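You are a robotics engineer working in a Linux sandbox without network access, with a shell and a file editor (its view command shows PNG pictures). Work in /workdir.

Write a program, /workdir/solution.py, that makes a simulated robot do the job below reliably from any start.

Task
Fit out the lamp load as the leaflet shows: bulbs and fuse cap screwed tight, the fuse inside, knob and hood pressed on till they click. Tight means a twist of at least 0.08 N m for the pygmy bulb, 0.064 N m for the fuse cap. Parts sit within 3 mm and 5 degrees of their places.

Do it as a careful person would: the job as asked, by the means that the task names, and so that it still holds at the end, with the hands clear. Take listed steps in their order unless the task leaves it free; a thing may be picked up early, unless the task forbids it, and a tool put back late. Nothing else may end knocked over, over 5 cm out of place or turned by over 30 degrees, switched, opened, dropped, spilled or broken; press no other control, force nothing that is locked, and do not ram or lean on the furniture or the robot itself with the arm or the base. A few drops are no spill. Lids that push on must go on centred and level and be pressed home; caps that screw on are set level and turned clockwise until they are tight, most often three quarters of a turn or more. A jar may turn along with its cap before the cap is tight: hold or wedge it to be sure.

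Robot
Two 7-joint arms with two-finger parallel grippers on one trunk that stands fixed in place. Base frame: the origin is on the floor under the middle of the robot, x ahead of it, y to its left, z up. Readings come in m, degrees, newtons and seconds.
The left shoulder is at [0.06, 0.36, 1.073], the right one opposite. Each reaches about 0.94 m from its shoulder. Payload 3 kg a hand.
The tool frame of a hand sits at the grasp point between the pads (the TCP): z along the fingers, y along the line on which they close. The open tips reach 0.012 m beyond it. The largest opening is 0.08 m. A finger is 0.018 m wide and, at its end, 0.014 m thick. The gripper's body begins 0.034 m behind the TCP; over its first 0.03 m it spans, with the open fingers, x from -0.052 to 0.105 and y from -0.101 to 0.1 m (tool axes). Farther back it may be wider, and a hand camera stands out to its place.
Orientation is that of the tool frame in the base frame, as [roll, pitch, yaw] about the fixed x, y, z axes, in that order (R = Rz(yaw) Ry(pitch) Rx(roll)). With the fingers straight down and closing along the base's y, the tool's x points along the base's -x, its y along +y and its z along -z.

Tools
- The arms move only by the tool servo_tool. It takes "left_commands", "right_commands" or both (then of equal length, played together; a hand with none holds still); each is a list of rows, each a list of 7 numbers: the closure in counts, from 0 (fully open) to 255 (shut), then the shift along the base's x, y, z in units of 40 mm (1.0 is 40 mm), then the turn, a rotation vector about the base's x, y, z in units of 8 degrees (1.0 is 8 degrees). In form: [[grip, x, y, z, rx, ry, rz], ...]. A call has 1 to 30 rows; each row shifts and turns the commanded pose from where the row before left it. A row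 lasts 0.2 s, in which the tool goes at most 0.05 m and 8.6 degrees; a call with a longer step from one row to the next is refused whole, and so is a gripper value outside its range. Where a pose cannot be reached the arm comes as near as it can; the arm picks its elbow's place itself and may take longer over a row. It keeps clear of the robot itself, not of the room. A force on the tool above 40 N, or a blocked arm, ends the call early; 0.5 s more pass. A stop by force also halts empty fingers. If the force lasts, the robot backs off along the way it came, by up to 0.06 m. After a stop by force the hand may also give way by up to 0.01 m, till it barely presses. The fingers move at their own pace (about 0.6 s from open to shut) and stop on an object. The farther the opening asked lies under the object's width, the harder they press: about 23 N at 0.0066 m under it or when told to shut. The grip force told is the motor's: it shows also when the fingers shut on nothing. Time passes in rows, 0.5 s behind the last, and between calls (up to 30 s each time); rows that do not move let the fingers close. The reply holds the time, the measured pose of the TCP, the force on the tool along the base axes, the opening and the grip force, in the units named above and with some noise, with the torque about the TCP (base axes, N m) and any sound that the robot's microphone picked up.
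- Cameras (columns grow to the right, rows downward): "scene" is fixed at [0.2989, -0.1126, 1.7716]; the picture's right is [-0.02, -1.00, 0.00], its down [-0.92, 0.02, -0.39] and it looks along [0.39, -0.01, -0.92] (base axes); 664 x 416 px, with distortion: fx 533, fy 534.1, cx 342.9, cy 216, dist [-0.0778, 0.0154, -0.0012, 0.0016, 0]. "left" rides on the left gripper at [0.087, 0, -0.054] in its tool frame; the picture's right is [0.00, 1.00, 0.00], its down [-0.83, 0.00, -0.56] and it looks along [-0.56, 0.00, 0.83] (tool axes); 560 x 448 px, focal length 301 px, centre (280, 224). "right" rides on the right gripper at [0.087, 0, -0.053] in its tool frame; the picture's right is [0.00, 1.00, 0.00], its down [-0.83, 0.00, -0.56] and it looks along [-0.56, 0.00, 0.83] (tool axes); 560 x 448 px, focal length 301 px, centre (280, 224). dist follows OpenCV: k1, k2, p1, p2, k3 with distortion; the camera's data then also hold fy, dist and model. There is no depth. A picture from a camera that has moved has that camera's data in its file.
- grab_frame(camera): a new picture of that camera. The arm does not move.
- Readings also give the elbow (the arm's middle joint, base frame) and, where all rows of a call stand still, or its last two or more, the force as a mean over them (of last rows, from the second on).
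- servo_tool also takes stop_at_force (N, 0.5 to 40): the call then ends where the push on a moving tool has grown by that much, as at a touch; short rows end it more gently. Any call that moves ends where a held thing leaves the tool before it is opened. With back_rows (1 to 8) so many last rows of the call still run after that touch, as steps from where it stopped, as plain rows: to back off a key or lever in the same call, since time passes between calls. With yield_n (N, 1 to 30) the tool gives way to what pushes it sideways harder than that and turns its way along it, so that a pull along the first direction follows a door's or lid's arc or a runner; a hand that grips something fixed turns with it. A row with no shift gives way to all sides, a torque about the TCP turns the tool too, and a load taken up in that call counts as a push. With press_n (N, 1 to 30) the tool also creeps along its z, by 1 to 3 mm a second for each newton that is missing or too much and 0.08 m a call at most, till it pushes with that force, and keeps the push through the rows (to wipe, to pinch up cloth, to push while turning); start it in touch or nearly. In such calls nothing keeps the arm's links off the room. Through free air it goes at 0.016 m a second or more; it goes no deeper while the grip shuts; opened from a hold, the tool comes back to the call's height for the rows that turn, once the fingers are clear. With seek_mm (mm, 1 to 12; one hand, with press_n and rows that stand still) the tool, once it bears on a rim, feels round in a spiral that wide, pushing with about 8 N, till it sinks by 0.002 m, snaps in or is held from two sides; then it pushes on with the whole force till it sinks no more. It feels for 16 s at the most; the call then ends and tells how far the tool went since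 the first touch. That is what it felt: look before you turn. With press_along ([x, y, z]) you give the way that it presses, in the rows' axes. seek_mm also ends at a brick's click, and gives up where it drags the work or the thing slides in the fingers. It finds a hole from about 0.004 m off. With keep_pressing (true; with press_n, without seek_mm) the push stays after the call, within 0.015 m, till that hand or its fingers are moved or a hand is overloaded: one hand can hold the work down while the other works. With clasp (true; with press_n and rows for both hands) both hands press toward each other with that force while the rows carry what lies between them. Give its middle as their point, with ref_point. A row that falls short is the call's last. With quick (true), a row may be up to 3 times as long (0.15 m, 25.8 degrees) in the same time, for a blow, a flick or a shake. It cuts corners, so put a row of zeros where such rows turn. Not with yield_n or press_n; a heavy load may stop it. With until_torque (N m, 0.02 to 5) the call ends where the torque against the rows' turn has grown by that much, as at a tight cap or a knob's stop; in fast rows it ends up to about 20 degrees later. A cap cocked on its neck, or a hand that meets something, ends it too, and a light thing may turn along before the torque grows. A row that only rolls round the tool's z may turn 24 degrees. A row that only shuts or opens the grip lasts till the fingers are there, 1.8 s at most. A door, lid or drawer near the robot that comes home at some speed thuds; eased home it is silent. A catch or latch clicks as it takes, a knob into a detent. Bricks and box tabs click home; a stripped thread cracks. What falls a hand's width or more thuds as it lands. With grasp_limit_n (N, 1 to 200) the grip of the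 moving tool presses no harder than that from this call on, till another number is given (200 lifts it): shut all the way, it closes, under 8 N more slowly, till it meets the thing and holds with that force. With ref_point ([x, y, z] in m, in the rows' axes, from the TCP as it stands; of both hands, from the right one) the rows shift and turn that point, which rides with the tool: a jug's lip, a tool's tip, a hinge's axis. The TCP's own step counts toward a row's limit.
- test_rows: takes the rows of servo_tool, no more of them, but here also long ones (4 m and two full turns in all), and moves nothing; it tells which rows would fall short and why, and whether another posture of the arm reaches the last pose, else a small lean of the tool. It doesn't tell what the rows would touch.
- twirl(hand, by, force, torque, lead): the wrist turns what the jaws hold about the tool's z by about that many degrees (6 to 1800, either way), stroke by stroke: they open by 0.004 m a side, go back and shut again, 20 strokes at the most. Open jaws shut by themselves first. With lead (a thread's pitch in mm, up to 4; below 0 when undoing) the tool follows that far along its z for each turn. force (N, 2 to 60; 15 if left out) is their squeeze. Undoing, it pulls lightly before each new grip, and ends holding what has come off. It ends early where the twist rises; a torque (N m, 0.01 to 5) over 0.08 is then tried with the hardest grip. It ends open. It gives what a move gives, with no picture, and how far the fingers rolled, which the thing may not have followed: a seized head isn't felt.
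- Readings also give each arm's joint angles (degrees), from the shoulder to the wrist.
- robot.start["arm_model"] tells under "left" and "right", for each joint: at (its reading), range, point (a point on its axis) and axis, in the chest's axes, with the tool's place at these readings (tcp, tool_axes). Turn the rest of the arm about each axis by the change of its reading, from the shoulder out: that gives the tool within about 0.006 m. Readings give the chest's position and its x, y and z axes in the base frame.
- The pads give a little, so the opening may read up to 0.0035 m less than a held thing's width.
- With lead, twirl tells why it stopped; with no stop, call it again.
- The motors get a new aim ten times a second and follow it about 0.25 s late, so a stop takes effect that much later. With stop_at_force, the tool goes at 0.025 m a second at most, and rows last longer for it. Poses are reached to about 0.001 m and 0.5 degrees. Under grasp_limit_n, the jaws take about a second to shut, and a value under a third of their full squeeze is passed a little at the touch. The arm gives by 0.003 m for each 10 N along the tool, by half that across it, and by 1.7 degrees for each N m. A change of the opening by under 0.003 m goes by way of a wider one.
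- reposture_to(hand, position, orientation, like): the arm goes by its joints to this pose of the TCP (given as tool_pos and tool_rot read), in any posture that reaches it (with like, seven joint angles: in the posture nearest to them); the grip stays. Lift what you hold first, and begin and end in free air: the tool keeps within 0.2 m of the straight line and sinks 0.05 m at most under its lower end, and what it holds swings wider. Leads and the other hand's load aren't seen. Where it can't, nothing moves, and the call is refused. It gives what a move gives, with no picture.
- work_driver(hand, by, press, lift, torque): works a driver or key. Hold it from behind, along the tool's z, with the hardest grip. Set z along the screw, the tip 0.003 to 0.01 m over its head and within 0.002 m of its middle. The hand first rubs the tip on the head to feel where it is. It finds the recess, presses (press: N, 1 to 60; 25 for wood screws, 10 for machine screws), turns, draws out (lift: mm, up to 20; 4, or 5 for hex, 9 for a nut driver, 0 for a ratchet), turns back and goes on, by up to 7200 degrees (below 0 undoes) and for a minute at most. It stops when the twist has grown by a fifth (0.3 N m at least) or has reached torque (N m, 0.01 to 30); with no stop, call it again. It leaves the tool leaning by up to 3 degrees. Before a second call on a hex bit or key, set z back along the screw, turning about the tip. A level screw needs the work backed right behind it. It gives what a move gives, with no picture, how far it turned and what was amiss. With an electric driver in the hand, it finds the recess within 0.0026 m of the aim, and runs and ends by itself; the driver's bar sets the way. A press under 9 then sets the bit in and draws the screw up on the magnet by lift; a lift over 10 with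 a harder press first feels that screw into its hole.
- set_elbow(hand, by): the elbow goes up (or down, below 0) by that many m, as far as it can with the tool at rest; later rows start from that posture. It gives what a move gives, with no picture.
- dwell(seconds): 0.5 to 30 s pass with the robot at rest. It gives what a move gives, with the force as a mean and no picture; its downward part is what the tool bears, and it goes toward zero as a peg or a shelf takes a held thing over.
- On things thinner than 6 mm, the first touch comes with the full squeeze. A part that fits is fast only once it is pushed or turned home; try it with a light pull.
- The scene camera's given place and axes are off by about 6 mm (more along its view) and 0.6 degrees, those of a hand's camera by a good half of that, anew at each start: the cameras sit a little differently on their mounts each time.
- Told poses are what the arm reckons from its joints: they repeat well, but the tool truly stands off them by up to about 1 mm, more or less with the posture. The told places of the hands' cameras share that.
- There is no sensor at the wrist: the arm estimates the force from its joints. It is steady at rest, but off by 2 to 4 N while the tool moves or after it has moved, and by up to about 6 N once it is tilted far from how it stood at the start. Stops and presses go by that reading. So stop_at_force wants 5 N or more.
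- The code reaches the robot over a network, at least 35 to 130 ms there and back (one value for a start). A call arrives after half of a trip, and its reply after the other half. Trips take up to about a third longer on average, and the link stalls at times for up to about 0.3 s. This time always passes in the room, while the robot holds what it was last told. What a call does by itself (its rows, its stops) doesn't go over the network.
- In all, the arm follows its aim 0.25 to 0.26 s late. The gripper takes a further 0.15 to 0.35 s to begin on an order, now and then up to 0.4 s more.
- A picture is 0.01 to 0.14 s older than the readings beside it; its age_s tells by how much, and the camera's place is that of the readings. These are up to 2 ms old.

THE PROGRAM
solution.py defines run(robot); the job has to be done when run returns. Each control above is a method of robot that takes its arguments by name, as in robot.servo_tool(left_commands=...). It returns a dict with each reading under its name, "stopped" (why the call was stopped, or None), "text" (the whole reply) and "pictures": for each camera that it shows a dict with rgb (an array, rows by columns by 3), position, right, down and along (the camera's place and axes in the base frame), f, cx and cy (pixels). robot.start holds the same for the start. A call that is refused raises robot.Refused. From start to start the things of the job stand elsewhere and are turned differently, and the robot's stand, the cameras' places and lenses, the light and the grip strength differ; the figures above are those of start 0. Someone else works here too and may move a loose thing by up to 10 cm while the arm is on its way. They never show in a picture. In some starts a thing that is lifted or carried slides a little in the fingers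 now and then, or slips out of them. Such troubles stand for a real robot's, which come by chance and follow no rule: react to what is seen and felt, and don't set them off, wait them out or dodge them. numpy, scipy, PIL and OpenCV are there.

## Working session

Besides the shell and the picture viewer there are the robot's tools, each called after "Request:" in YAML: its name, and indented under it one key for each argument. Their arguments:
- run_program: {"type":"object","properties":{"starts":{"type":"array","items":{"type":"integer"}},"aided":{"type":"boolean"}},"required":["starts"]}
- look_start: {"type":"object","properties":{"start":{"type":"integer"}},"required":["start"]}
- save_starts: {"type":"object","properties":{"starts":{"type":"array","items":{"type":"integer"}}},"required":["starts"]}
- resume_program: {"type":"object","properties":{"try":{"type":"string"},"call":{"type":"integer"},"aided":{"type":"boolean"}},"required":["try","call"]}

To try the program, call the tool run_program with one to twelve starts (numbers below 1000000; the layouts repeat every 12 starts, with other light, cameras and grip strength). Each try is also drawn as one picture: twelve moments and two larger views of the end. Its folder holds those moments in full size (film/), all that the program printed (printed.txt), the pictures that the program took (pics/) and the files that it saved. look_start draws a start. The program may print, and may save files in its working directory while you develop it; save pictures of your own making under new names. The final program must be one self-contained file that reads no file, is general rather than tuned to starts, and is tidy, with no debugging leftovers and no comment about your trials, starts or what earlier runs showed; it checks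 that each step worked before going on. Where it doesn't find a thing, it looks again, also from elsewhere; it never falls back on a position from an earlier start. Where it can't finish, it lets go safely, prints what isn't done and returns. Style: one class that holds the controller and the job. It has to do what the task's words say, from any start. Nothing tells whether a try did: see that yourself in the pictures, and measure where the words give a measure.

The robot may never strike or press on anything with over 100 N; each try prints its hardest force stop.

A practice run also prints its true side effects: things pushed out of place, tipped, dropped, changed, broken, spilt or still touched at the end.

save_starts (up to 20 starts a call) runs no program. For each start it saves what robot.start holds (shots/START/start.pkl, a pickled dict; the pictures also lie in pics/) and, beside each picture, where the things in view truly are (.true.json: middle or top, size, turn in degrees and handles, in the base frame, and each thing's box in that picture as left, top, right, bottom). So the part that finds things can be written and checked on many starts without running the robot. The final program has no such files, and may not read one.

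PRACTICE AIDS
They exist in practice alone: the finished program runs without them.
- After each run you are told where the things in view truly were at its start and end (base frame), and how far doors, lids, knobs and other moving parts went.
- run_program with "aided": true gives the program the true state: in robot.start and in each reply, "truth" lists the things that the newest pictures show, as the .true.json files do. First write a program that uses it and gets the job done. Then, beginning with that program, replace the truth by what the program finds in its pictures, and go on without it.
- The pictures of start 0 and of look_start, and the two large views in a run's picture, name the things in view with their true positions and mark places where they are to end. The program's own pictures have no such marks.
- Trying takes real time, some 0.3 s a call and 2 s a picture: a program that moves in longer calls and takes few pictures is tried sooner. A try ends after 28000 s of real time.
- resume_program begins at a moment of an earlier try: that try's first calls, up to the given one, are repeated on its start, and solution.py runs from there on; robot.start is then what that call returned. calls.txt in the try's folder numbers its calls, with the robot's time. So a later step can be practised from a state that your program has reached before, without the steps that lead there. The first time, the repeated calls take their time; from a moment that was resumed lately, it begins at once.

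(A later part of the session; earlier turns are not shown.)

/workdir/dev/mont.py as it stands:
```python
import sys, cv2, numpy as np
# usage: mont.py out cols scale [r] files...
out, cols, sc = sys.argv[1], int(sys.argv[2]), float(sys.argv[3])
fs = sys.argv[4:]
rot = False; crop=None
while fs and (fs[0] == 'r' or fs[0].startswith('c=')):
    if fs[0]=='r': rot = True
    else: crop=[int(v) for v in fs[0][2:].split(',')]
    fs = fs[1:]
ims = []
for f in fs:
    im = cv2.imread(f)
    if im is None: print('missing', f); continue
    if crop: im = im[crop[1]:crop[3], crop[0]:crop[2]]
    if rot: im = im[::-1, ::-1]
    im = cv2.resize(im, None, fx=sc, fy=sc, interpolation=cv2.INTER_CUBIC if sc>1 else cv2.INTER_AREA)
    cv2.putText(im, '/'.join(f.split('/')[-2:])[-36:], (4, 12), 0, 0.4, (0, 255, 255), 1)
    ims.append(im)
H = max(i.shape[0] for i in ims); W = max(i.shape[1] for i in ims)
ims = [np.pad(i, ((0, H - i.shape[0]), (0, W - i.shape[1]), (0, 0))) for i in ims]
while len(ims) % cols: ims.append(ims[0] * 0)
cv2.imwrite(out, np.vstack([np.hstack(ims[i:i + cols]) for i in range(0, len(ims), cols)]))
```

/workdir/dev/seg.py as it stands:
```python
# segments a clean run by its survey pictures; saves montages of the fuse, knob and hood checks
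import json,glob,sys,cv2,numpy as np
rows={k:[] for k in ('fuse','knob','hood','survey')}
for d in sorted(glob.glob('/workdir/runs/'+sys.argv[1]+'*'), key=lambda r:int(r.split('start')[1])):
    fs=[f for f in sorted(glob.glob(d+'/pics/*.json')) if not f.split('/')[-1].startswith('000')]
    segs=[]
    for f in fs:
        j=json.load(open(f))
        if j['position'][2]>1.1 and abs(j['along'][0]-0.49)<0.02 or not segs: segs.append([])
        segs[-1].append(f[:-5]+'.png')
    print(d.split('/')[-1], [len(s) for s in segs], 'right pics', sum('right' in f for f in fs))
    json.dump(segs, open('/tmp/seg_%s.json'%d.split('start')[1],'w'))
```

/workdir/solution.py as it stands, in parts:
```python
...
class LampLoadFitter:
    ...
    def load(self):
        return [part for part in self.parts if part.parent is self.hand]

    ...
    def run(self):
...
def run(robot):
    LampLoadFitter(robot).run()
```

View /tmp/m.png

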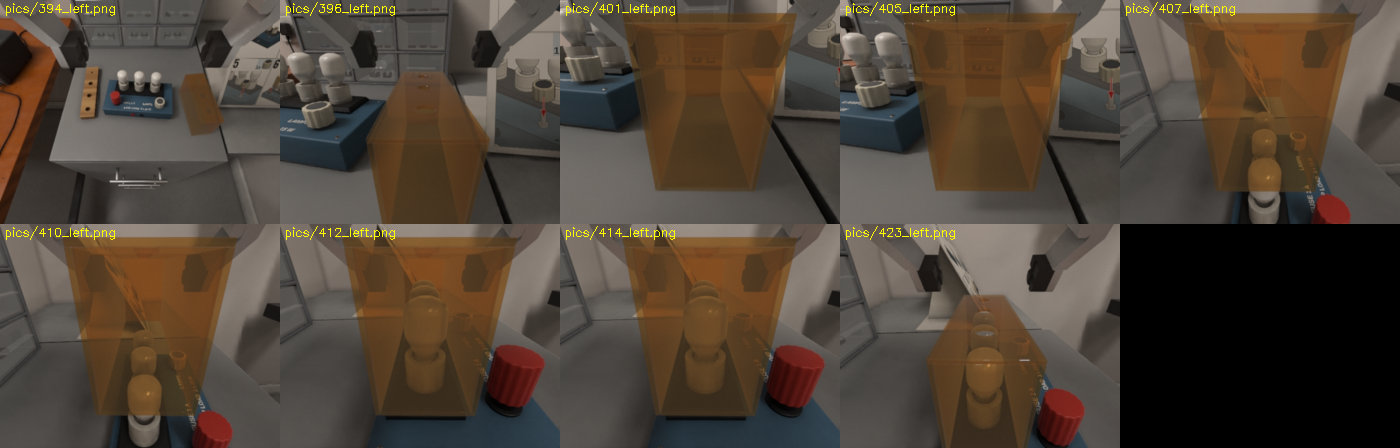

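Request:
run_program:
  starts: [300,301,302,303,304,305,306,307,308,309,310,311]

```text
start 300: the program ran to its end; ended at 765 s after 354 calls; force stops 0; side effects: none; picture: runs/050_start300/film.png
truly, at the start (base frame, m): slim fuse middle [0.837, 0.224, 0.76], turned -88.0 degrees; pygmy bulb middle [0.696, 0.217, 0.771], turned -88.0 degrees; pygmy bulb middle [0.743, 0.219, 0.771], turned -88.0 degrees; pygmy bulb middle [0.79, 0.221, 0.771], turned -88.0 degrees; fuse cap middle [0.681, 0.076, 0.753], turned -95.0 degrees; cream knob middle [0.687, -0.016, 0.749], turned -91.0 degrees; amber hood middle [0.751, -0.106, 0.78], turned 11.0 degrees; iron cord middle [0.658, 0.429, 0.767]; soldering iron middle [0.66, 0.5, 0.802], turned 0.0 degrees; iron rest middle [0.671, 0.5, 0.789], turned -90.0 degrees; bulb rack middle [0.766, 0.22, 0.748], turned -88.0 degrees; leaflet middle [0.899, -0.383, 0.873], turned -90.0 degrees; lamp load case middle [0.795, 0.06, 0.772], turned -90.0 degrees; temperature dial middle [0.836, 0.499, 0.79], turned to 0.0 degrees (shut 0.0, open 240.0); brass wool middle [0.7, 0.6, 0.783], slid to -0.0 (shut 0.0, open 0.012); brass wool pot middle [0.7, 0.6, 0.775], turned -90.0 degrees
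truly, at the end (base frame, m): pygmy bulb middle [0.815, 0.014, 0.816], turned 127.0 degrees; pygmy bulb middle [0.818, 0.102, 0.816], turned 131.0 degrees; pygmy bulb middle [0.816, 0.058, 0.816], turned 64.0 degrees; fuse cap middle [0.767, 0.118, 0.801], turned -44.0 degrees; cream knob middle [0.764, 0.002, 0.79], turned -72.0 degrees; amber hood middle [0.816, 0.058, 0.817], turned -91.0 degrees; soldering iron middle [0.66, 0.5, 0.802], turned 0.0 degrees; iron cord middle [0.658, 0.429, 0.767]; iron rest middle [0.671, 0.5, 0.789], turned -90.0 degrees
truly, parts that move: temperature dial turns from 0 (shut) to 240 (open) degrees: 0 at the start, 0 to 0 on the way, 0 at the end; brass wool slides from 0 (shut) to 12 (open) mm: -0 at the start, -0 to -0 on the way, -0 at the end; top drawer unit drawer slides from 0 (shut) to 485 (open) mm: 0 at the start, 0 to 0 on the way, 0 at the end; top middle parts cabinet drawer slides from 0 (shut) to 125 (open) mm: 0 at the start, 0 to 0 on the way, 0 at the end; middle middle parts cabinet drawer slides from 0 (shut) to 125 (open) mm: 0 at the start, 0 to 0 on the way, 0 at the end; middle left parts cabinet drawer slides from 0 (shut) to 125 (open) mm: 0 at the start, 0 to 0 on the way, 0 at the end; top left parts cabinet drawer slides from 0 (shut) to 125 (open) mm: 0 at the start, 0 to 0 on the way, 0 at the end; top right parts cabinet drawer slides from 0 (shut) to 125 (open) mm: 0 at the start, 0 to 0 on the way, 0 at the end

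start 301: the program ran to its end; ended at 749 s after 356 calls; force stops 0; side effects: none; picture: runs/050_start301/film.png
truly, at the start (base frame, m): slim fuse middle [0.876, 0.194, 0.76], turned -97.0 degrees; pygmy bulb middle [0.736, 0.211, 0.771], turned -97.0 degrees; pygmy bulb middle [0.782, 0.205, 0.771], turned -97.0 degrees; pygmy bulb middle [0.829, 0.2, 0.771], turned -97.0 degrees; fuse cap middle [0.697, 0.14, 0.753], turned -66.0 degrees; cream knob middle [0.697, 0.068, 0.749], turned -98.0 degrees; amber hood middle [0.741, -0.094, 0.78], turned 5.0 degrees; soldering iron middle [0.66, 0.5, 0.802], turned 0.0 degrees; iron cord middle [0.658, 0.429, 0.767]; iron rest middle [0.67, 0.5, 0.789], turned -90.0 degrees; bulb rack middle [0.805, 0.203, 0.748], turned -97.0 degrees; brass wool middle [0.7, 0.6, 0.783], slid to -0.0 (shut 0.0, open 0.012)
truly, at the end (base frame, m): pygmy bulb middle [0.814, 0.016, 0.816], turned 114.0 degrees; pygmy bulb middle [0.815, 0.104, 0.816], turned 123.0 degrees; pygmy bulb middle [0.815, 0.06, 0.816], turned 74.0 degrees; fuse cap middle [0.764, 0.118, 0.801], turned -19.0 degrees; cream knob middle [0.763, 0.002, 0.79], turned -88.0 degrees; amber hood middle [0.815, 0.06, 0.817], turned -91.0 degrees; soldering iron middle [0.66, 0.5, 0.802], turned 0.0 degrees; iron cord middle [0.658, 0.429, 0.767]; iron rest middle [0.67, 0.5, 0.789], turned -90.0 degrees
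truly, parts that move: brass wool slides from 0 (shut) to 12 (open) mm: -0 at the start, -0 to -0 on the way, -0 at the end; top drawer unit drawer slides from 0 (shut) to 485 (open) mm: 0 at the start, 0 to 0 on the way, 0 at the end; bottom left parts cabinet drawer slides from 0 (shut) to 125 (open) mm: 0 at the start, 0 to 0 on the way, 0 at the end; middle drawer unit drawer slides from 0 (shut) to 485 (open) mm: 0 at the start, 0 to 0 on the way, 0 at the end

start 302: the program ran to its end; ended at 755 s after 336 calls; force stops 0; side effects: none; picture: runs/050_start302/film.png
truly, at the start (base frame, m): slim fuse middle [0.868, 0.24, 0.76], turned -84.0 degrees; pygmy bulb middle [0.727, 0.226, 0.771], turned -84.0 degrees; pygmy bulb middle [0.774, 0.231, 0.771], turned -84.0 degrees; pygmy bulb middle [0.821, 0.235, 0.771], turned -84.0 degrees; fuse cap middle [0.706, 0.172, 0.753], turned -79.0 degrees; cream knob middle [0.661, 0.031, 0.749], turned -114.0 degrees; amber hood middle [0.77, -0.112, 0.78], turned -3.0 degrees; soldering iron middle [0.66, 0.5, 0.802], turned 0.0 degrees; iron cord middle [0.658, 0.429, 0.767]; iron rest middle [0.67, 0.5, 0.789], turned -90.0 degrees; lamp load case middle [0.795, 0.06, 0.772], turned -90.0 degrees; brass wool middle [0.7, 0.6, 0.783], slid to -0.0 (shut 0.0, open 0.012); brass wool pot middle [0.7, 0.6, 0.775], turned -90.0 degrees; leaflet middle [0.899, -0.383, 0.873], turned -90.0 degrees; bulb rack middle [0.797, 0.233, 0.748], turned -84.0 degrees; temperature dial middle [0.836, 0.499, 0.79], turned to 0.0 degrees (shut 0.0, open 240.0)
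truly, at the end (base frame, m): pygmy bulb middle [0.816, 0.015, 0.816], turned 122.0 degrees; pygmy bulb middle [0.823, 0.102, 0.816], turned 130.0 degrees; pygmy bulb middle [0.82, 0.058, 0.816], turned 59.0 degrees; fuse cap middle [0.774, 0.121, 0.801], turned -9.0 degrees; cream knob middle [0.764, 0.005, 0.79], turned -97.0 degrees; amber hood middle [0.82, 0.058, 0.817], turned -95.0 degrees; soldering iron middle [0.66, 0.5, 0.802], turned 0.0 degrees; iron cord middle [0.658, 0.429, 0.767]; iron rest middle [0.67, 0.5, 0.789], turned -90.0 degrees
truly, parts that move: brass wool slides from 0 (shut) to 12 (open) mm: -0 at the start, -0 to -0 on the way, -0 at the end; temperature dial turns from 0 (shut) to 240 (open) degrees: 0 at the start, 0 to 0 on the way, 0 at the end; top drawer unit drawer slides from 0 (shut) to 485 (open) mm: 0 at the start, 0 to 0 on the way, 0 at the end; top middle parts cabinet drawer slides from 0 (shut) to 125 (open) mm: 0 at the start, 0 to 0 on the way, 0 at the end; middle middle parts cabinet drawer slides from 0 (shut) to 125 (open) mm: 0 at the start, 0 to 0 on the way, 0 at the end; middle left parts cabinet drawer slides from 0 (shut) to 125 (open) mm: 0 at the start, 0 to 0 on the way, 0 at the end; top right parts cabinet drawer slides from 0 (shut) to 125 (open) mm: 0 at the start, 0 to 0 on the way, 0 at the end; bottom left parts cabinet drawer slides from 0 (shut) to 125 (open) mm: 0 at the start, 0 to 0 on the way, 0 at the end

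start 303: the program ran to its end; ended at 711 s after 341 calls; force stops 0; side effects: none; picture: runs/050_start303/film.png
truly, at the start (base frame, m): slim fuse middle [0.902, 0.216, 0.76], turned -86.0 degrees; pygmy bulb middle [0.761, 0.205, 0.771], turned -86.0 degrees; pygmy bulb middle [0.808, 0.209, 0.771], turned -86.0 degrees; pygmy bulb middle [0.855, 0.212, 0.771], turned -86.0 degrees; fuse cap middle [0.705, 0.007, 0.753], turned -110.0 degrees; cream knob middle [0.683, 0.064, 0.749], turned -86.0 degrees; amber hood middle [0.762, -0.101, 0.78], turned 6.0 degrees; leaflet middle [0.867, -0.382, 0.873], turned -91.0 degrees; soldering iron middle [0.66, 0.5, 0.802], turned 0.0 degrees; iron cord middle [0.658, 0.429, 0.767]; lamp load case middle [0.795, 0.06, 0.772], turned -90.0 degrees
truly, at the end (base frame, m): pygmy bulb middle [0.815, 0.016, 0.816], turned 125.0 degrees; pygmy bulb middle [0.818, 0.103, 0.816], turned 133.0 degrees; pygmy bulb middle [0.816, 0.06, 0.816], turned 86.0 degrees; fuse cap middle [0.767, 0.119, 0.801], turned -56.0 degrees; cream knob middle [0.764, 0.003, 0.79], turned -67.0 degrees; amber hood middle [0.816, 0.06, 0.817], turned -91.0 degrees; soldering iron middle [0.66, 0.5, 0.802], turned 0.0 degrees; iron cord middle [0.658, 0.429, 0.767]; iron rest middle [0.671, 0.5, 0.789], turned -90.0 degrees
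truly, parts that move: top drawer unit drawer slides from 0 (shut) to 485 (open) mm: 0 at the start, 0 to 0 on the way, 0 at the end; temperature dial turns from 0 (shut) to 240 (open) degrees: 0 at the start, 0 to 0 on the way, 0 at the end; bottom left parts cabinet drawer slides from 0 (shut) to 125 (open) mm: 0 at the start, 0 to 0 on the way, 0 at the end; middle left parts cabinet drawer slides from 0 (shut) to 125 (open) mm: 0 at the start, 0 to 0 on the way, 0 at the end; middle drawer unit drawer slides from 0 (shut) to 485 (open) mm: 0 at the start, 0 to 0 on the way, 0 at the end

start 304: the program ran to its end; ended at 797 s after 372 calls; force stops 0; side effects: none; picture: runs/050_start304/film.png
truly, at the start (base frame, m): slim fuse middle [0.821, 0.202, 0.76], turned -102.0 degrees; pygmy bulb middle [0.683, 0.23, 0.771], turned -102.0 degrees; pygmy bulb middle [0.729, 0.221, 0.771], turned -102.0 degrees; pygmy bulb middle [0.775, 0.211, 0.771], turned -102.0 degrees; fuse cap middle [0.659, 0.093, 0.753], turned -112.0 degrees; cream knob middle [0.671, 0.003, 0.749], turned -82.0 degrees; amber hood middle [0.762, -0.106, 0.78], turned -9.0 degrees; iron cord middle [0.658, 0.429, 0.767]; soldering iron middle [0.66, 0.5, 0.802], turned 0.0 degrees; bulb rack middle [0.752, 0.216, 0.748], turned -102.0 degrees; iron rest middle [0.671, 0.5, 0.789], turned -90.0 degrees; lamp load case middle [0.795, 0.06, 0.772], turned -90.0 degrees; brass wool middle [0.7, 0.6, 0.783], slid to -0.0 (shut 0.0, open 0.012); temperature dial middle [0.836, 0.499, 0.79], turned to 0.0 degrees (shut 0.0, open 240.0); brass wool pot middle [0.7, 0.6, 0.775], turned -90.0 degrees; leaflet middle [0.909, -0.381, 0.873], turned -89.0 degrees
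truly, at the end (base frame, m): pygmy bulb middle [0.814, 0.016, 0.816], turned 106.0 degrees; pygmy bulb middle [0.82, 0.104, 0.816], turned 102.0 degrees; pygmy bulb middle [0.817, 0.06, 0.816], turned 46.0 degrees; fuse cap middle [0.77, 0.121, 0.801], turned -66.0 degrees; cream knob middle [0.763, 0.005, 0.79], turned -65.0 degrees; amber hood middle [0.817, 0.06, 0.817], turned -94.0 degrees; soldering iron middle [0.66, 0.5, 0.802], turned 0.0 degrees; iron cord middle [0.658, 0.429, 0.767]; iron rest middle [0.671, 0.5, 0.789], turned -90.0 degrees
truly, parts that move: brass wool slides from 0 (shut) to 12 (open) mm: -0 at the start, -0 to -0 on the way, -0 at the end; temperature dial turns from 0 (shut) to 240 (open) degrees: 0 at the start, 0 to 0 on the way, 0 at the end; top drawer unit drawer slides from 0 (shut) to 485 (open) mm: 0 at the start, 0 to 0 on the way, 0 at the end; top middle parts cabinet drawer slides from 0 (shut) to 125 (open) mm: 0 at the start, 0 to 0 on the way, 0 at the end; middle middle parts cabinet drawer slides from 0 (shut) to 125 (open) mm: 0 at the start, 0 to 0 on the way, 0 at the end; middle drawer unit drawer slides from 0 (shut) to 485 (open) mm: 0 at the start, 0 to 0 on the way, 0 at the end

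start 305: the program ran to its end; ended at 734 s after 337 calls; force stops 0; side effects: none; picture: runs/050_start305/film.png
truly, at the start (base frame, m): slim fuse middle [0.902, 0.221, 0.76], turned -92.0 degrees; pygmy bulb middle [0.761, 0.226, 0.771], turned -92.0 degrees; pygmy bulb middle [0.808, 0.225, 0.771], turned -92.0 degrees; pygmy bulb middle [0.855, 0.223, 0.771], turned -92.0 degrees; fuse cap middle [0.671, 0.075, 0.753], turned -86.0 degrees; cream knob middle [0.701, 0.025, 0.749], turned -88.0 degrees; amber hood middle [0.781, -0.106, 0.78], turned 9.0 degrees; lamp load case middle [0.795, 0.06, 0.772], turned -90.0 degrees; soldering iron middle [0.66, 0.5, 0.802], turned 0.0 degrees; iron cord middle [0.658, 0.429, 0.767]; leaflet middle [0.899, -0.383, 0.873], turned -90.0 degrees; iron rest middle [0.671, 0.5, 0.789], turned -90.0 degrees
truly, at the end (base frame, m): pygmy bulb middle [0.814, 0.017, 0.816], turned 122.0 degrees; pygmy bulb middle [0.817, 0.105, 0.816], turned 125.0 degrees; pygmy bulb middle [0.815, 0.061, 0.816], turned 58.0 degrees; fuse cap middle [0.766, 0.121, 0.801], turned -42.0 degrees; cream knob middle [0.762, 0.005, 0.79], turned -79.0 degrees; amber hood middle [0.815, 0.061, 0.817], turned -92.0 degrees; soldering iron middle [0.66, 0.5, 0.802], turned 0.0 degrees; iron cord middle [0.658, 0.429, 0.767]; iron rest middle [0.671, 0.5, 0.789], turned -90.0 degrees
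truly, parts that move: top drawer unit drawer slides from 0 (shut) to 485 (open) mm: 0 at the start, 0 to 0 on the way, 0 at the end; top middle parts cabinet drawer slides from 0 (shut) to 125 (open) mm: 0 at the start, 0 to 0 on the way, 0 at the end; middle middle parts cabinet drawer slides from 0 (shut) to 125 (open) mm: 0 at the start, 0 to 0 on the way, 0 at the end; temperature dial turns from 0 (shut) to 240 (open) degrees: 0 at the start, 0 to 0 on the way, 0 at the end; middle left parts cabinet drawer slides from 0 (shut) to 125 (open) mm: 0 at the start, 0 to 0 on the way, 0 at the end; bottom left parts cabinet drawer slides from 0 (shut) to 125 (open) mm: 0 at the start, 0 to 0 on the way, 0 at the end; middle drawer unit drawer slides from 0 (shut) to 485 (open) mm: 0 at the start, 0 to 0 on the way, 0 at the end

start 306: the program ran to its end; ended at 761 s after 348 calls; force stops 0; side effects: none; picture: runs/050_start306/film.png
truly, at the start (base frame, m): slim fuse middle [0.831, 0.23, 0.76], turned -88.0 degrees; pygmy bulb middle [0.69, 0.224, 0.771], turned -88.0 degrees; pygmy bulb middle [0.737, 0.226, 0.771], turned -88.0 degrees; pygmy bulb middle [0.784, 0.228, 0.771], turned -88.0 degrees; fuse cap middle [0.657, 0.118, 0.753], turned -69.0 degrees; cream knob middle [0.688, 0.022, 0.749], turned -58.0 degrees; amber hood middle [0.792, -0.093, 0.78], turned -12.0 degrees; soldering iron middle [0.66, 0.5, 0.802], turned 0.0 degrees; iron cord middle [0.658, 0.429, 0.767]; iron rest middle [0.671, 0.5, 0.789], turned -90.0 degrees; bulb rack middle [0.76, 0.227, 0.748], turned -88.0 degrees; lamp load case middle [0.795, 0.06, 0.772], turned -90.0 degrees; brass wool middle [0.7, 0.6, 0.783], slid to -0.0 (shut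 0.0, open 0.012); temperature dial middle [0.836, 0.499, 0.79], turned to 0.0 degrees (shut 0.0, open 240.0); brass wool pot middle [0.7, 0.6, 0.775], turned -90.0 degrees; leaflet middle [0.899, -0.383, 0.873], turned -90.0 degrees
truly, at the end (base frame, m): pygmy bulb middle [0.814, 0.015, 0.816], turned 122.0 degrees; pygmy bulb middle [0.817, 0.102, 0.816], turned 131.0 degrees; pygmy bulb middle [0.815, 0.058, 0.816], turned 63.0 degrees; fuse cap middle [0.767, 0.119, 0.801], turned -24.0 degrees; cream knob middle [0.762, 0.003, 0.79], turned -40.0 degrees; amber hood middle [0.815, 0.058, 0.817], turned -92.0 degrees; soldering iron middle [0.66, 0.5, 0.802], turned 0.0 degrees; iron cord middle [0.658, 0.429, 0.767]; iron rest middle [0.671, 0.5, 0.789], turned -90.0 degrees
truly, parts that move: brass wool slides from 0 (shut) to 12 (open) mm: -0 at the start, -0 to -0 on the way, -0 at the end; temperature dial turns from 0 (shut) to 240 (open) degrees: 0 at the start, 0 to 0 on the way, 0 at the end; top drawer unit drawer slides from 0 (shut) to 485 (open) mm: 0 at the start, 0 to 0 on the way, 0 at the end; middle drawer unit drawer slides from 0 (shut) to 485 (open) mm: 0 at the start, 0 to 0 on the way, 0 at the end

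start 307: the program ran to its end; ended at 761 s after 356 calls; force stops 0; side effects: none; picture: runs/050_start307/film.png
truly, at the start (base frame, m): slim fuse middle [0.83, 0.195, 0.76], turned -104.0 degrees; pygmy bulb middle [0.693, 0.23, 0.771], turned -104.0 degrees; pygmy bulb middle [0.739, 0.218, 0.771], turned -104.0 degrees; pygmy bulb middle [0.784, 0.207, 0.771], turned -104.0 degrees; fuse cap middle [0.657, 0.048, 0.753], turned -72.0 degrees; cream knob middle [0.674, -0.024, 0.749], turned -115.0 degrees; amber hood middle [0.81, -0.09, 0.78], turned -10.0 degrees; soldering iron middle [0.66, 0.5, 0.802], turned 0.0 degrees; iron cord middle [0.658, 0.429, 0.767]; lamp load case middle [0.795, 0.06, 0.772], turned -90.0 degrees; leaflet middle [0.91, -0.381, 0.873], turned -90.0 degrees; iron rest middle [0.671, 0.5, 0.789], turned -90.0 degrees; bulb rack middle [0.761, 0.213, 0.748], turned -104.0 degrees
truly, at the end (base frame, m): pygmy bulb middle [0.813, 0.019, 0.816], turned 104.0 degrees; pygmy bulb middle [0.817, 0.107, 0.816], turned 113.0 degrees; pygmy bulb middle [0.815, 0.063, 0.816], turned 45.0 degrees; fuse cap middle [0.766, 0.123, 0.801], turned -12.0 degrees; cream knob middle [0.762, 0.007, 0.79], turned -97.0 degrees; amber hood middle [0.815, 0.063, 0.817], turned -92.0 degrees; soldering iron middle [0.66, 0.5, 0.802], turned 0.0 degrees; iron cord middle [0.658, 0.429, 0.767]; iron rest middle [0.671, 0.5, 0.789], turned -90.0 degrees
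truly, parts that move: top drawer unit drawer slides from 0 (shut) to 485 (open) mm: 0 at the start, 0 to 0 on the way, 0 at the end; top middle parts cabinet drawer slides from 0 (shut) to 125 (open) mm: 0 at the start, 0 to 0 on the way, 0 at the end; middle middle parts cabinet drawer slides from 0 (shut) to 125 (open) mm: 0 at the start, 0 to 0 on the way, 0 at the end; middle left parts cabinet drawer slides from 0 (shut) to 125 (open) mm: 0 at the start, 0 to 0 on the way, 0 at the end; top right parts cabinet drawer slides from 0 (shut) to 125 (open) mm: 0 at the start, 0 to 0 on the way, 0 at the end; temperature dial turns from 0 (shut) to 240 (open) degrees: 0 at the start, 0 to 0 on the way, 0 at the end; brass wool slides from 0 (shut) to 12 (open) mm: -0 at the start, -0 to -0 on the way, -0 at the end; bottom left parts cabinet drawer slides from 0 (shut) to 125 (open) mm: 0 at the start, 0 to 0 on the way, 0 at the end

start 308: the program ran to its end; ended at 782 s after 357 calls; force stops 0; side effects: none; picture: runs/050_start308/film.png
truly, at the start (base frame, m): slim fuse middle [0.806, 0.219, 0.76], turned -85.0 degrees; pygmy bulb middle [0.666, 0.206, 0.771], turned -85.0 degrees; pygmy bulb middle [0.713, 0.211, 0.771], turned -85.0 degrees; pygmy bulb middle [0.759, 0.215, 0.771], turned -85.0 degrees; fuse cap middle [0.705, 0.08, 0.753], turned -124.0 degrees; cream knob middle [0.671, 0.028, 0.749], turned -129.0 degrees; amber hood middle [0.737, -0.087, 0.78], turned 0.0 degrees; iron cord middle [0.658, 0.429, 0.767]; soldering iron middle [0.66, 0.5, 0.802], turned 0.0 degrees; bulb rack middle [0.735, 0.213, 0.748], turned -85.0 degrees; lamp load case middle [0.795, 0.06, 0.772], turned -90.0 degrees
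truly, at the end (base frame, m): pygmy bulb middle [0.813, 0.014, 0.816], turned 122.0 degrees; pygmy bulb middle [0.821, 0.101, 0.816], turned 129.0 degrees; pygmy bulb middle [0.817, 0.057, 0.816], turned 61.0 degrees; fuse cap middle [0.772, 0.12, 0.801], turned -83.0 degrees; cream knob middle [0.76, 0.005, 0.79], turned -117.0 degrees; amber hood middle [0.817, 0.057, 0.817], turned -96.0 degrees; iron cord middle [0.658, 0.429, 0.767]
truly, parts that move: top drawer unit drawer slides from 0 (shut) to 485 (open) mm: 0 at the start, 0 to 0 on the way, 0 at the end; top middle parts cabinet drawer slides from 0 (shut) to 125 (open) mm: 0 at the start, 0 to 0 on the way, 0 at the end; middle drawer unit drawer slides from 0 (shut) to 485 (open) mm: 0 at the start, 0 to 0 on the way, 0 at the end

start 309: the program ran to its end; ended at 748 s after 352 calls; force stops 0; side effects: none; picture: runs/050_start309/film.png
truly, at the start (base frame, m): slim fuse middle [0.841, 0.243, 0.76], turned -92.0 degrees; pygmy bulb middle [0.7, 0.247, 0.771], turned -92.0 degrees; pygmy bulb middle [0.747, 0.245, 0.771], turned -92.0 degrees; pygmy bulb middle [0.794, 0.244, 0.771], turned -92.0 degrees; fuse cap middle [0.709, 0.158, 0.753], turned -88.0 degrees; cream knob middle [0.685, 0.052, 0.749], turned -103.0 degrees; amber hood middle [0.781, -0.099, 0.78], turned -8.0 degrees; iron cord middle [0.658, 0.429, 0.767]; soldering iron middle [0.66, 0.5, 0.802], turned 0.0 degrees; iron rest middle [0.67, 0.5, 0.789], turned -90.0 degrees; bulb rack middle [0.77, 0.245, 0.748], turned -92.0 degrees; lamp load case middle [0.795, 0.06, 0.772], turned -90.0 degrees; temperature dial middle [0.836, 0.499, 0.79], turned to 0.0 degrees (shut 0.0, open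 240.0); brass wool middle [0.7, 0.6, 0.783], slid to -0.0 (shut 0.0, open 0.012); brass wool pot middle [0.7, 0.6, 0.775], turned -90.0 degrees; leaflet middle [0.902, -0.387, 0.873], turned -90.0 degrees
truly, at the end (base frame, m): pygmy bulb middle [0.816, 0.016, 0.816], turned 118.0 degrees; pygmy bulb middle [0.818, 0.104, 0.816], turned 129.0 degrees; pygmy bulb middle [0.817, 0.06, 0.816], turned 59.0 degrees; fuse cap middle [0.767, 0.12, 0.801], turned -39.0 degrees; cream knob middle [0.764, 0.004, 0.79], turned -85.0 degrees; amber hood middle [0.817, 0.06, 0.817], turned -91.0 degrees; soldering iron middle [0.66, 0.5, 0.802], turned 0.0 degrees; iron cord middle [0.658, 0.429, 0.767]; iron rest middle [0.67, 0.5, 0.789], turned -90.0 degrees
truly, parts that move: temperature dial turns from 0 (shut) to 240 (open) degrees: 0 at the start, 0 to 0 on the way, 0 at the end; brass wool slides from 0 (shut) to 12 (open) mm: -0 at the start, -0 to -0 on the way, -0 at the end; soldering station switch slides from 0 (shut) to 10 (open) mm: 0 at the start, 0 to 0 on the way, 0 at the end; top drawer unit drawer slides from 0 (shut) to 485 (open) mm: 0 at the start, 0 to 0 on the way, 0 at the end; top middle parts cabinet drawer slides from 0 (shut) to 125 (open) mm: 0 at the start, 0 to 0 on the way, 0 at the end; middle middle parts cabinet drawer slides from 0 (shut) to 125 (open) mm: 0 at the start, 0 to 0 on the way, 0 at the end; top right parts cabinet drawer slides from 0 (shut) to 125 (open) mm: 0 at the start, 0 to 0 on the way, 0 at the end; middle left parts cabinet drawer slides from 0 (shut) to 125 (open) mm: 0 at the start, 0 to 0 on the way, 0 at the end

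start 310: the program ran to its end; ended at 697 s after 331 calls; force stops 0; side effects: none; picture: runs/050_start310/film.png
truly, at the start (base frame, m): slim fuse middle [0.853, 0.213, 0.76], turned -85.0 degrees; pygmy bulb middle [0.713, 0.2, 0.771], turned -85.0 degrees; pygmy bulb middle [0.76, 0.204, 0.771], turned -85.0 degrees; pygmy bulb middle [0.807, 0.209, 0.771], turned -85.0 degrees; fuse cap middle [0.667, 0.139, 0.753], turned -90.0 degrees; cream knob middle [0.689, 0.059, 0.749], turned -55.0 degrees; amber hood middle [0.82, -0.088, 0.78], turned -1.0 degrees; soldering iron middle [0.66, 0.5, 0.802], turned 0.0 degrees; iron cord middle [0.658, 0.429, 0.767]; leaflet middle [0.81, -0.384, 0.873], turned -91.0 degrees; lamp load case middle [0.795, 0.06, 0.772], turned -90.0 degrees; iron rest middle [0.671, 0.5, 0.789], turned -90.0 degrees
truly, at the end (base frame, m): pygmy bulb middle [0.816, 0.016, 0.816], turned 127.0 degrees; pygmy bulb middle [0.817, 0.104, 0.816], turned 134.0 degrees; pygmy bulb middle [0.816, 0.06, 0.816], turned 66.0 degrees; fuse cap middle [0.767, 0.119, 0.801], turned -42.0 degrees; cream knob middle [0.764, 0.003, 0.79], turned -38.0 degrees; amber hood middle [0.816, 0.06, 0.817], turned -91.0 degrees; soldering iron middle [0.66, 0.5, 0.802], turned 0.0 degrees; iron cord middle [0.658, 0.429, 0.767]; iron rest middle [0.671, 0.5, 0.789], turned -90.0 degrees; leaflet middle [0.81, -0.384, 0.873], turned -91.0 degrees
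truly, parts that move: top drawer unit drawer slides from 0 (shut) to 485 (open) mm: 0 at the start, 0 to 0 on the way, 0 at the end; temperature dial turns from 0 (shut) to 240 (open) degrees: 0 at the start, 0 to 0 on the way, 0 at the end; bottom left parts cabinet drawer slides from 0 (shut) to 125 (open) mm: 0 at the start, 0 to 0 on the way, 0 at the end; middle drawer unit drawer slides from 0 (shut) to 485 (open) mm: 0 at the start, 0 to 0 on the way, 0 at the end

start 311: the program ran to its end; ended at 806 s after 368 calls; force stops 0; side effects: none; picture: runs/050_start311/film.png
truly, at the start (base frame, m): slim fuse middle [0.843, 0.196, 0.76], turned -91.0 degrees; pygmy bulb middle [0.702, 0.199, 0.771], turned -91.0 degrees; pygmy bulb middle [0.749, 0.198, 0.771], turned -91.0 degrees; pygmy bulb middle [0.796, 0.197, 0.771], turned -91.0 degrees; fuse cap middle [0.684, 0.086, 0.753], turned -103.0 degrees; cream knob middle [0.712, 0.008, 0.749], turned -88.0 degrees; amber hood middle [0.809, -0.099, 0.78], turned 6.0 degrees; iron cord middle [0.658, 0.429, 0.767]; soldering iron middle [0.66, 0.5, 0.802], turned 0.0 degrees; iron rest middle [0.671, 0.5, 0.789], turned -90.0 degrees; bulb rack middle [0.772, 0.198, 0.748], turned -91.0 degrees; leaflet middle [0.87, -0.384, 0.873], turned -88.0 degrees
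truly, at the end (base frame, m): pygmy bulb middle [0.814, 0.016, 0.816], turned 118.0 degrees; pygmy bulb middle [0.818, 0.104, 0.816], turned 130.0 degrees; pygmy bulb middle [0.816, 0.06, 0.816], turned 59.0 degrees; fuse cap middle [0.767, 0.12, 0.801], turned -58.0 degrees; cream knob middle [0.763, 0.004, 0.79], turned -79.0 degrees; amber hood middle [0.816, 0.06, 0.817], turned -92.0 degrees; soldering iron middle [0.66, 0.5, 0.802], turned 0.0 degrees; iron cord middle [0.658, 0.429, 0.767]; iron rest middle [0.671, 0.5, 0.789], turned -90.0 degrees
truly, parts that move: top drawer unit drawer slides from 0 (shut) to 485 (open) mm: 0 at the start, 0 to 0 on the way, 0 at the end; middle middle parts cabinet drawer slides from 0 (shut) to 125 (open) mm: 0 at the start, 0 to 0 on the way, 0 at the end; top middle parts cabinet drawer slides from 0 (shut) to 125 (open) mm: 0 at the start, 0 to 0 on the way, 0 at the end; brass wool slides from 0 (shut) to 12 (open) mm: -0 at the start, -0 to -0 on the way, -0 at the end; bottom left parts cabinet drawer slides from 0 (shut) to 125 (open) mm: 0 at the start, 0 to 0 on the way, 0 at the end; middle left parts cabinet drawer slides from 0 (shut) to 125 (open) mm: 0 at the start, 0 to 0 on the way, 0 at the end; middle drawer unit drawer slides from 0 (shut) to 485 (open) mm: 0 at the start, 0 to 0 on the way, 0 at the end; top left parts cabinet drawer slides from 0 (shut) to 125 (open) mm: 0 at the start, 0 to 0 on the way, 0 at the end
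```

```bash
cd /workdir/dev; cp ../solution.py old/solution_v6.py; cp -r src old/src_v6; python3 seg.py 050; wc -c ../runs/050_*/printed.txt | tail -1
cat > /tmp/end050.json <<'E'
{"300":[127,131,64,-44,-91],"301":[114,123,74,-19,-91],"302":[122,130,59,-9,-95],"303":[125,133,86,-56,-91],"304":[106,102,46,-66,-94],"305":[122,125,58,-42,-92],"306":[122,131,63,-24,-92],"307":[104,113,45,-12,-92],"308":[122,129,61,-83,-96],"309":[118,129,59,-39,-91],"310":[127,134,66,-42,-91],"311":[118,130,59,-58,-92]}
E
python3 turns.py /tmp/end050.json; python3 - <<'E'
import json,subprocess
fs=[];hs=[]
for n in range(300,312):
    S=json.load(open(f'/tmp/seg_{n}.json'))
    segs=[s for s in S[1:] if len(s)>2]
    fs.append(segs[3][-1]); hs.append(segs[-1][-1])
subprocess.run(['python3','mont.py','/tmp/mfuse.png','6','0.46','r']+fs+hs)
E
```

```text
050_start300 [5, 10, 10, 9, 6, 8, 8, 9] right pics 0
050_start301 [5, 10, 9, 10, 8, 10, 7, 8] right pics 0
050_start302 [5, 8, 9, 8, 6, 8, 8, 9] right pics 0
050_start303 [5, 10, 10, 10, 7, 9, 7, 9] right pics 0
050_start304 [5, 11, 10, 11, 8, 8, 7, 9] right pics 0
050_start305 [5, 11, 10, 8, 6, 9, 8, 8] right pics 0
050_start306 [5, 10, 8, 10, 8, 8, 8, 2, 12] right pics 0
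050_start307 [5, 11, 10, 10, 8, 9, 6, 9] right pics 0
050_start308 [5, 8, 8, 12, 7, 9, 6, 9] right pics 0
050_start309 [5, 10, 8, 11, 6, 9, 6, 2, 13] right pics 0
050_start310 [5, 9, 8, 10, 8, 8, 8, 9] right pics 0
050_start311 [5, 10, 10, 8, 6, 8, 7, 4, 6, 13] right pics 0
0 total
300 degrees short of the stop: [ 0. -0.  1.  1.]
301 degrees short of the stop: [1. 1. 1. 1.]
302 degrees short of the stop: [-1. -1. -0. -1.]
303 degrees short of the stop: [ 0. -0.  1. -1.]
304 degrees short of the stop: [  1. -12.   1.  -0.]
305 degrees short of the stop: [ 4. -1.  0. -1.]
306 degrees short of the stop: [0. 1. 1. 1.]
307 degrees short of the stop: [-2. -1. -1.  1.]
308 degrees short of the stop: [1. 1. 0. 0.]
309 degrees short of the stop: [-1.  2. -0. -1.]
310 degrees short of the stop: [1. 0. 0. 2.]
311 degrees short of the stop: [0. 3. 0. 0.]
```

View /tmp/mfuse.png

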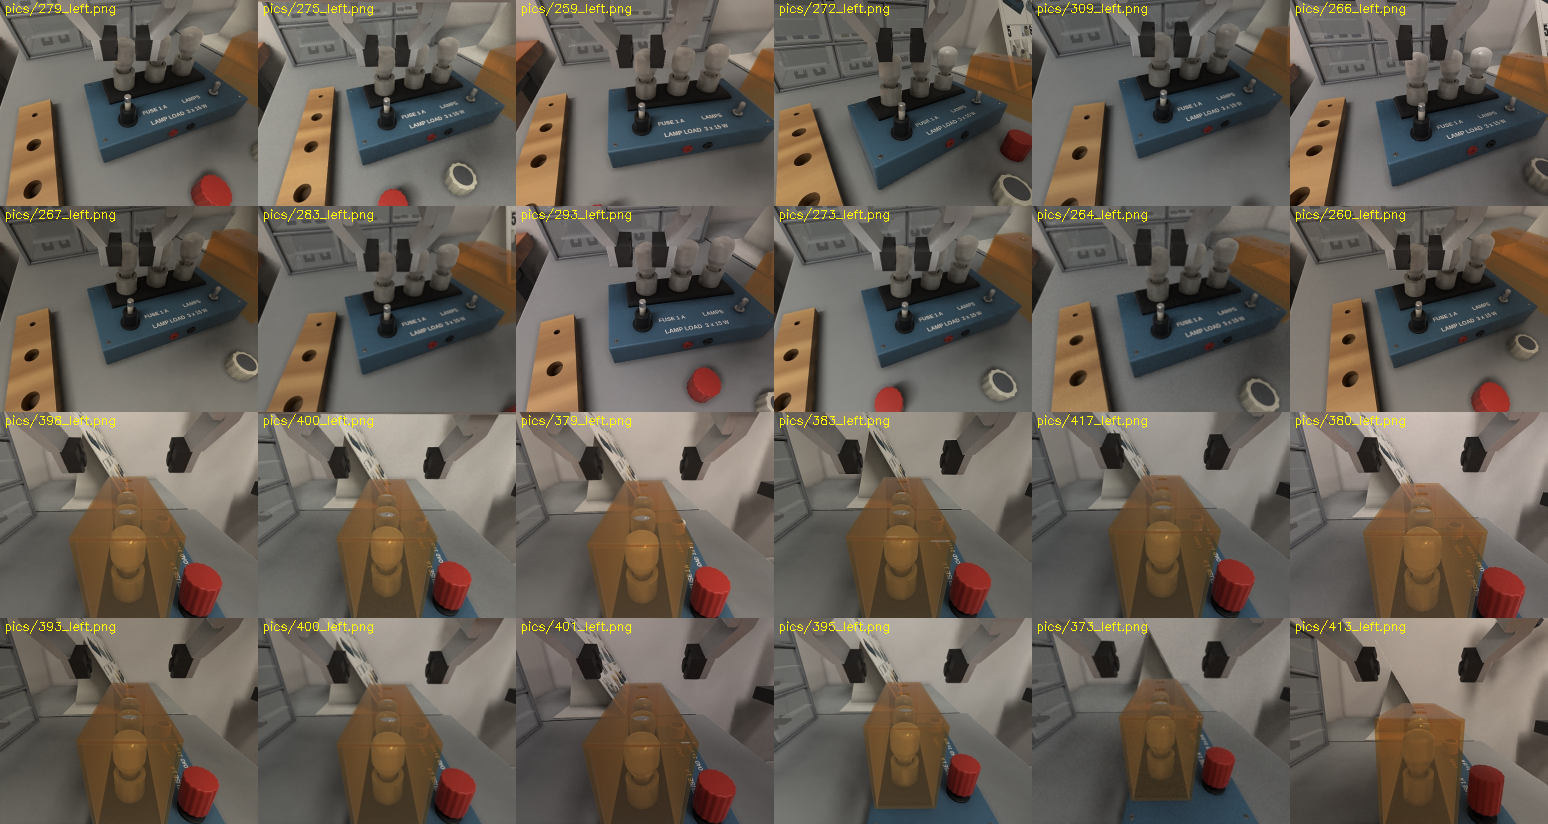

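```bash
cd /workdir/dev; python3 - <<'E'
import json,subprocess
S=json.load(open('/tmp/seg_311.json'))
subprocess.run(['python3','mont.py','/tmp/m311.png','6','0.46','r']+sum(S[-3:],[]))
fs=[]
for n in (306,309):
    S=json.load(open(f'/tmp/seg_{n}.json')); fs+=S[-2]+[S[-1][0],S[-1][5],S[-1][7],S[-1][-1]]
subprocess.run(['python3','mont.py','/tmp/m306.png','6','0.46','r']+fs)
E
tail -72 ../runs/050_start311/calls.txt | awk '{printf "%s:%s%s ", $1,$2,($4=="grab_frame"?"G":"")}'
```

```text
297:666.6G 298:670.4 299:670.5G 300:674.5 301:674.6G 302:675.9 303:677.9 304:678.8 305:678.9G 306:680.1 307:681.2 308:682.8 309:684.0 310:684.2G 311:686.3 312:689.8 313:691.8 314:692.0G 315:695.7 316:695.9G 317:699.6 318:699.7G 319:703.4 320:703.5G 321:707.2 322:707.4G 323:723.8 324:723.9G 325:727.6 326:727.8G 327:731.6 328:731.7G 329:735.4 330:735.5G 331:740.0 332:740.1G 333:743.8 334:743.9G 335:761.5 336:761.7G 337:762.8 338:764.8 339:765.7 340:765.8G 341:767.0 342:768.8 343:770.0 344:770.1G 345:775.2 346:775.3G 347:776.7 348:776.9G 349:781.1 350:782.1 351:783.2 352:783.3G 353:784.5 354:785.5 355:786.6 356:786.7G 357:787.9 358:788.9 359:790.8 360:791.6 361:792.6 362:793.7 363:794.7 364:796.0 365:797.6 366:797.7G 367:803.3 368:806.2 
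```

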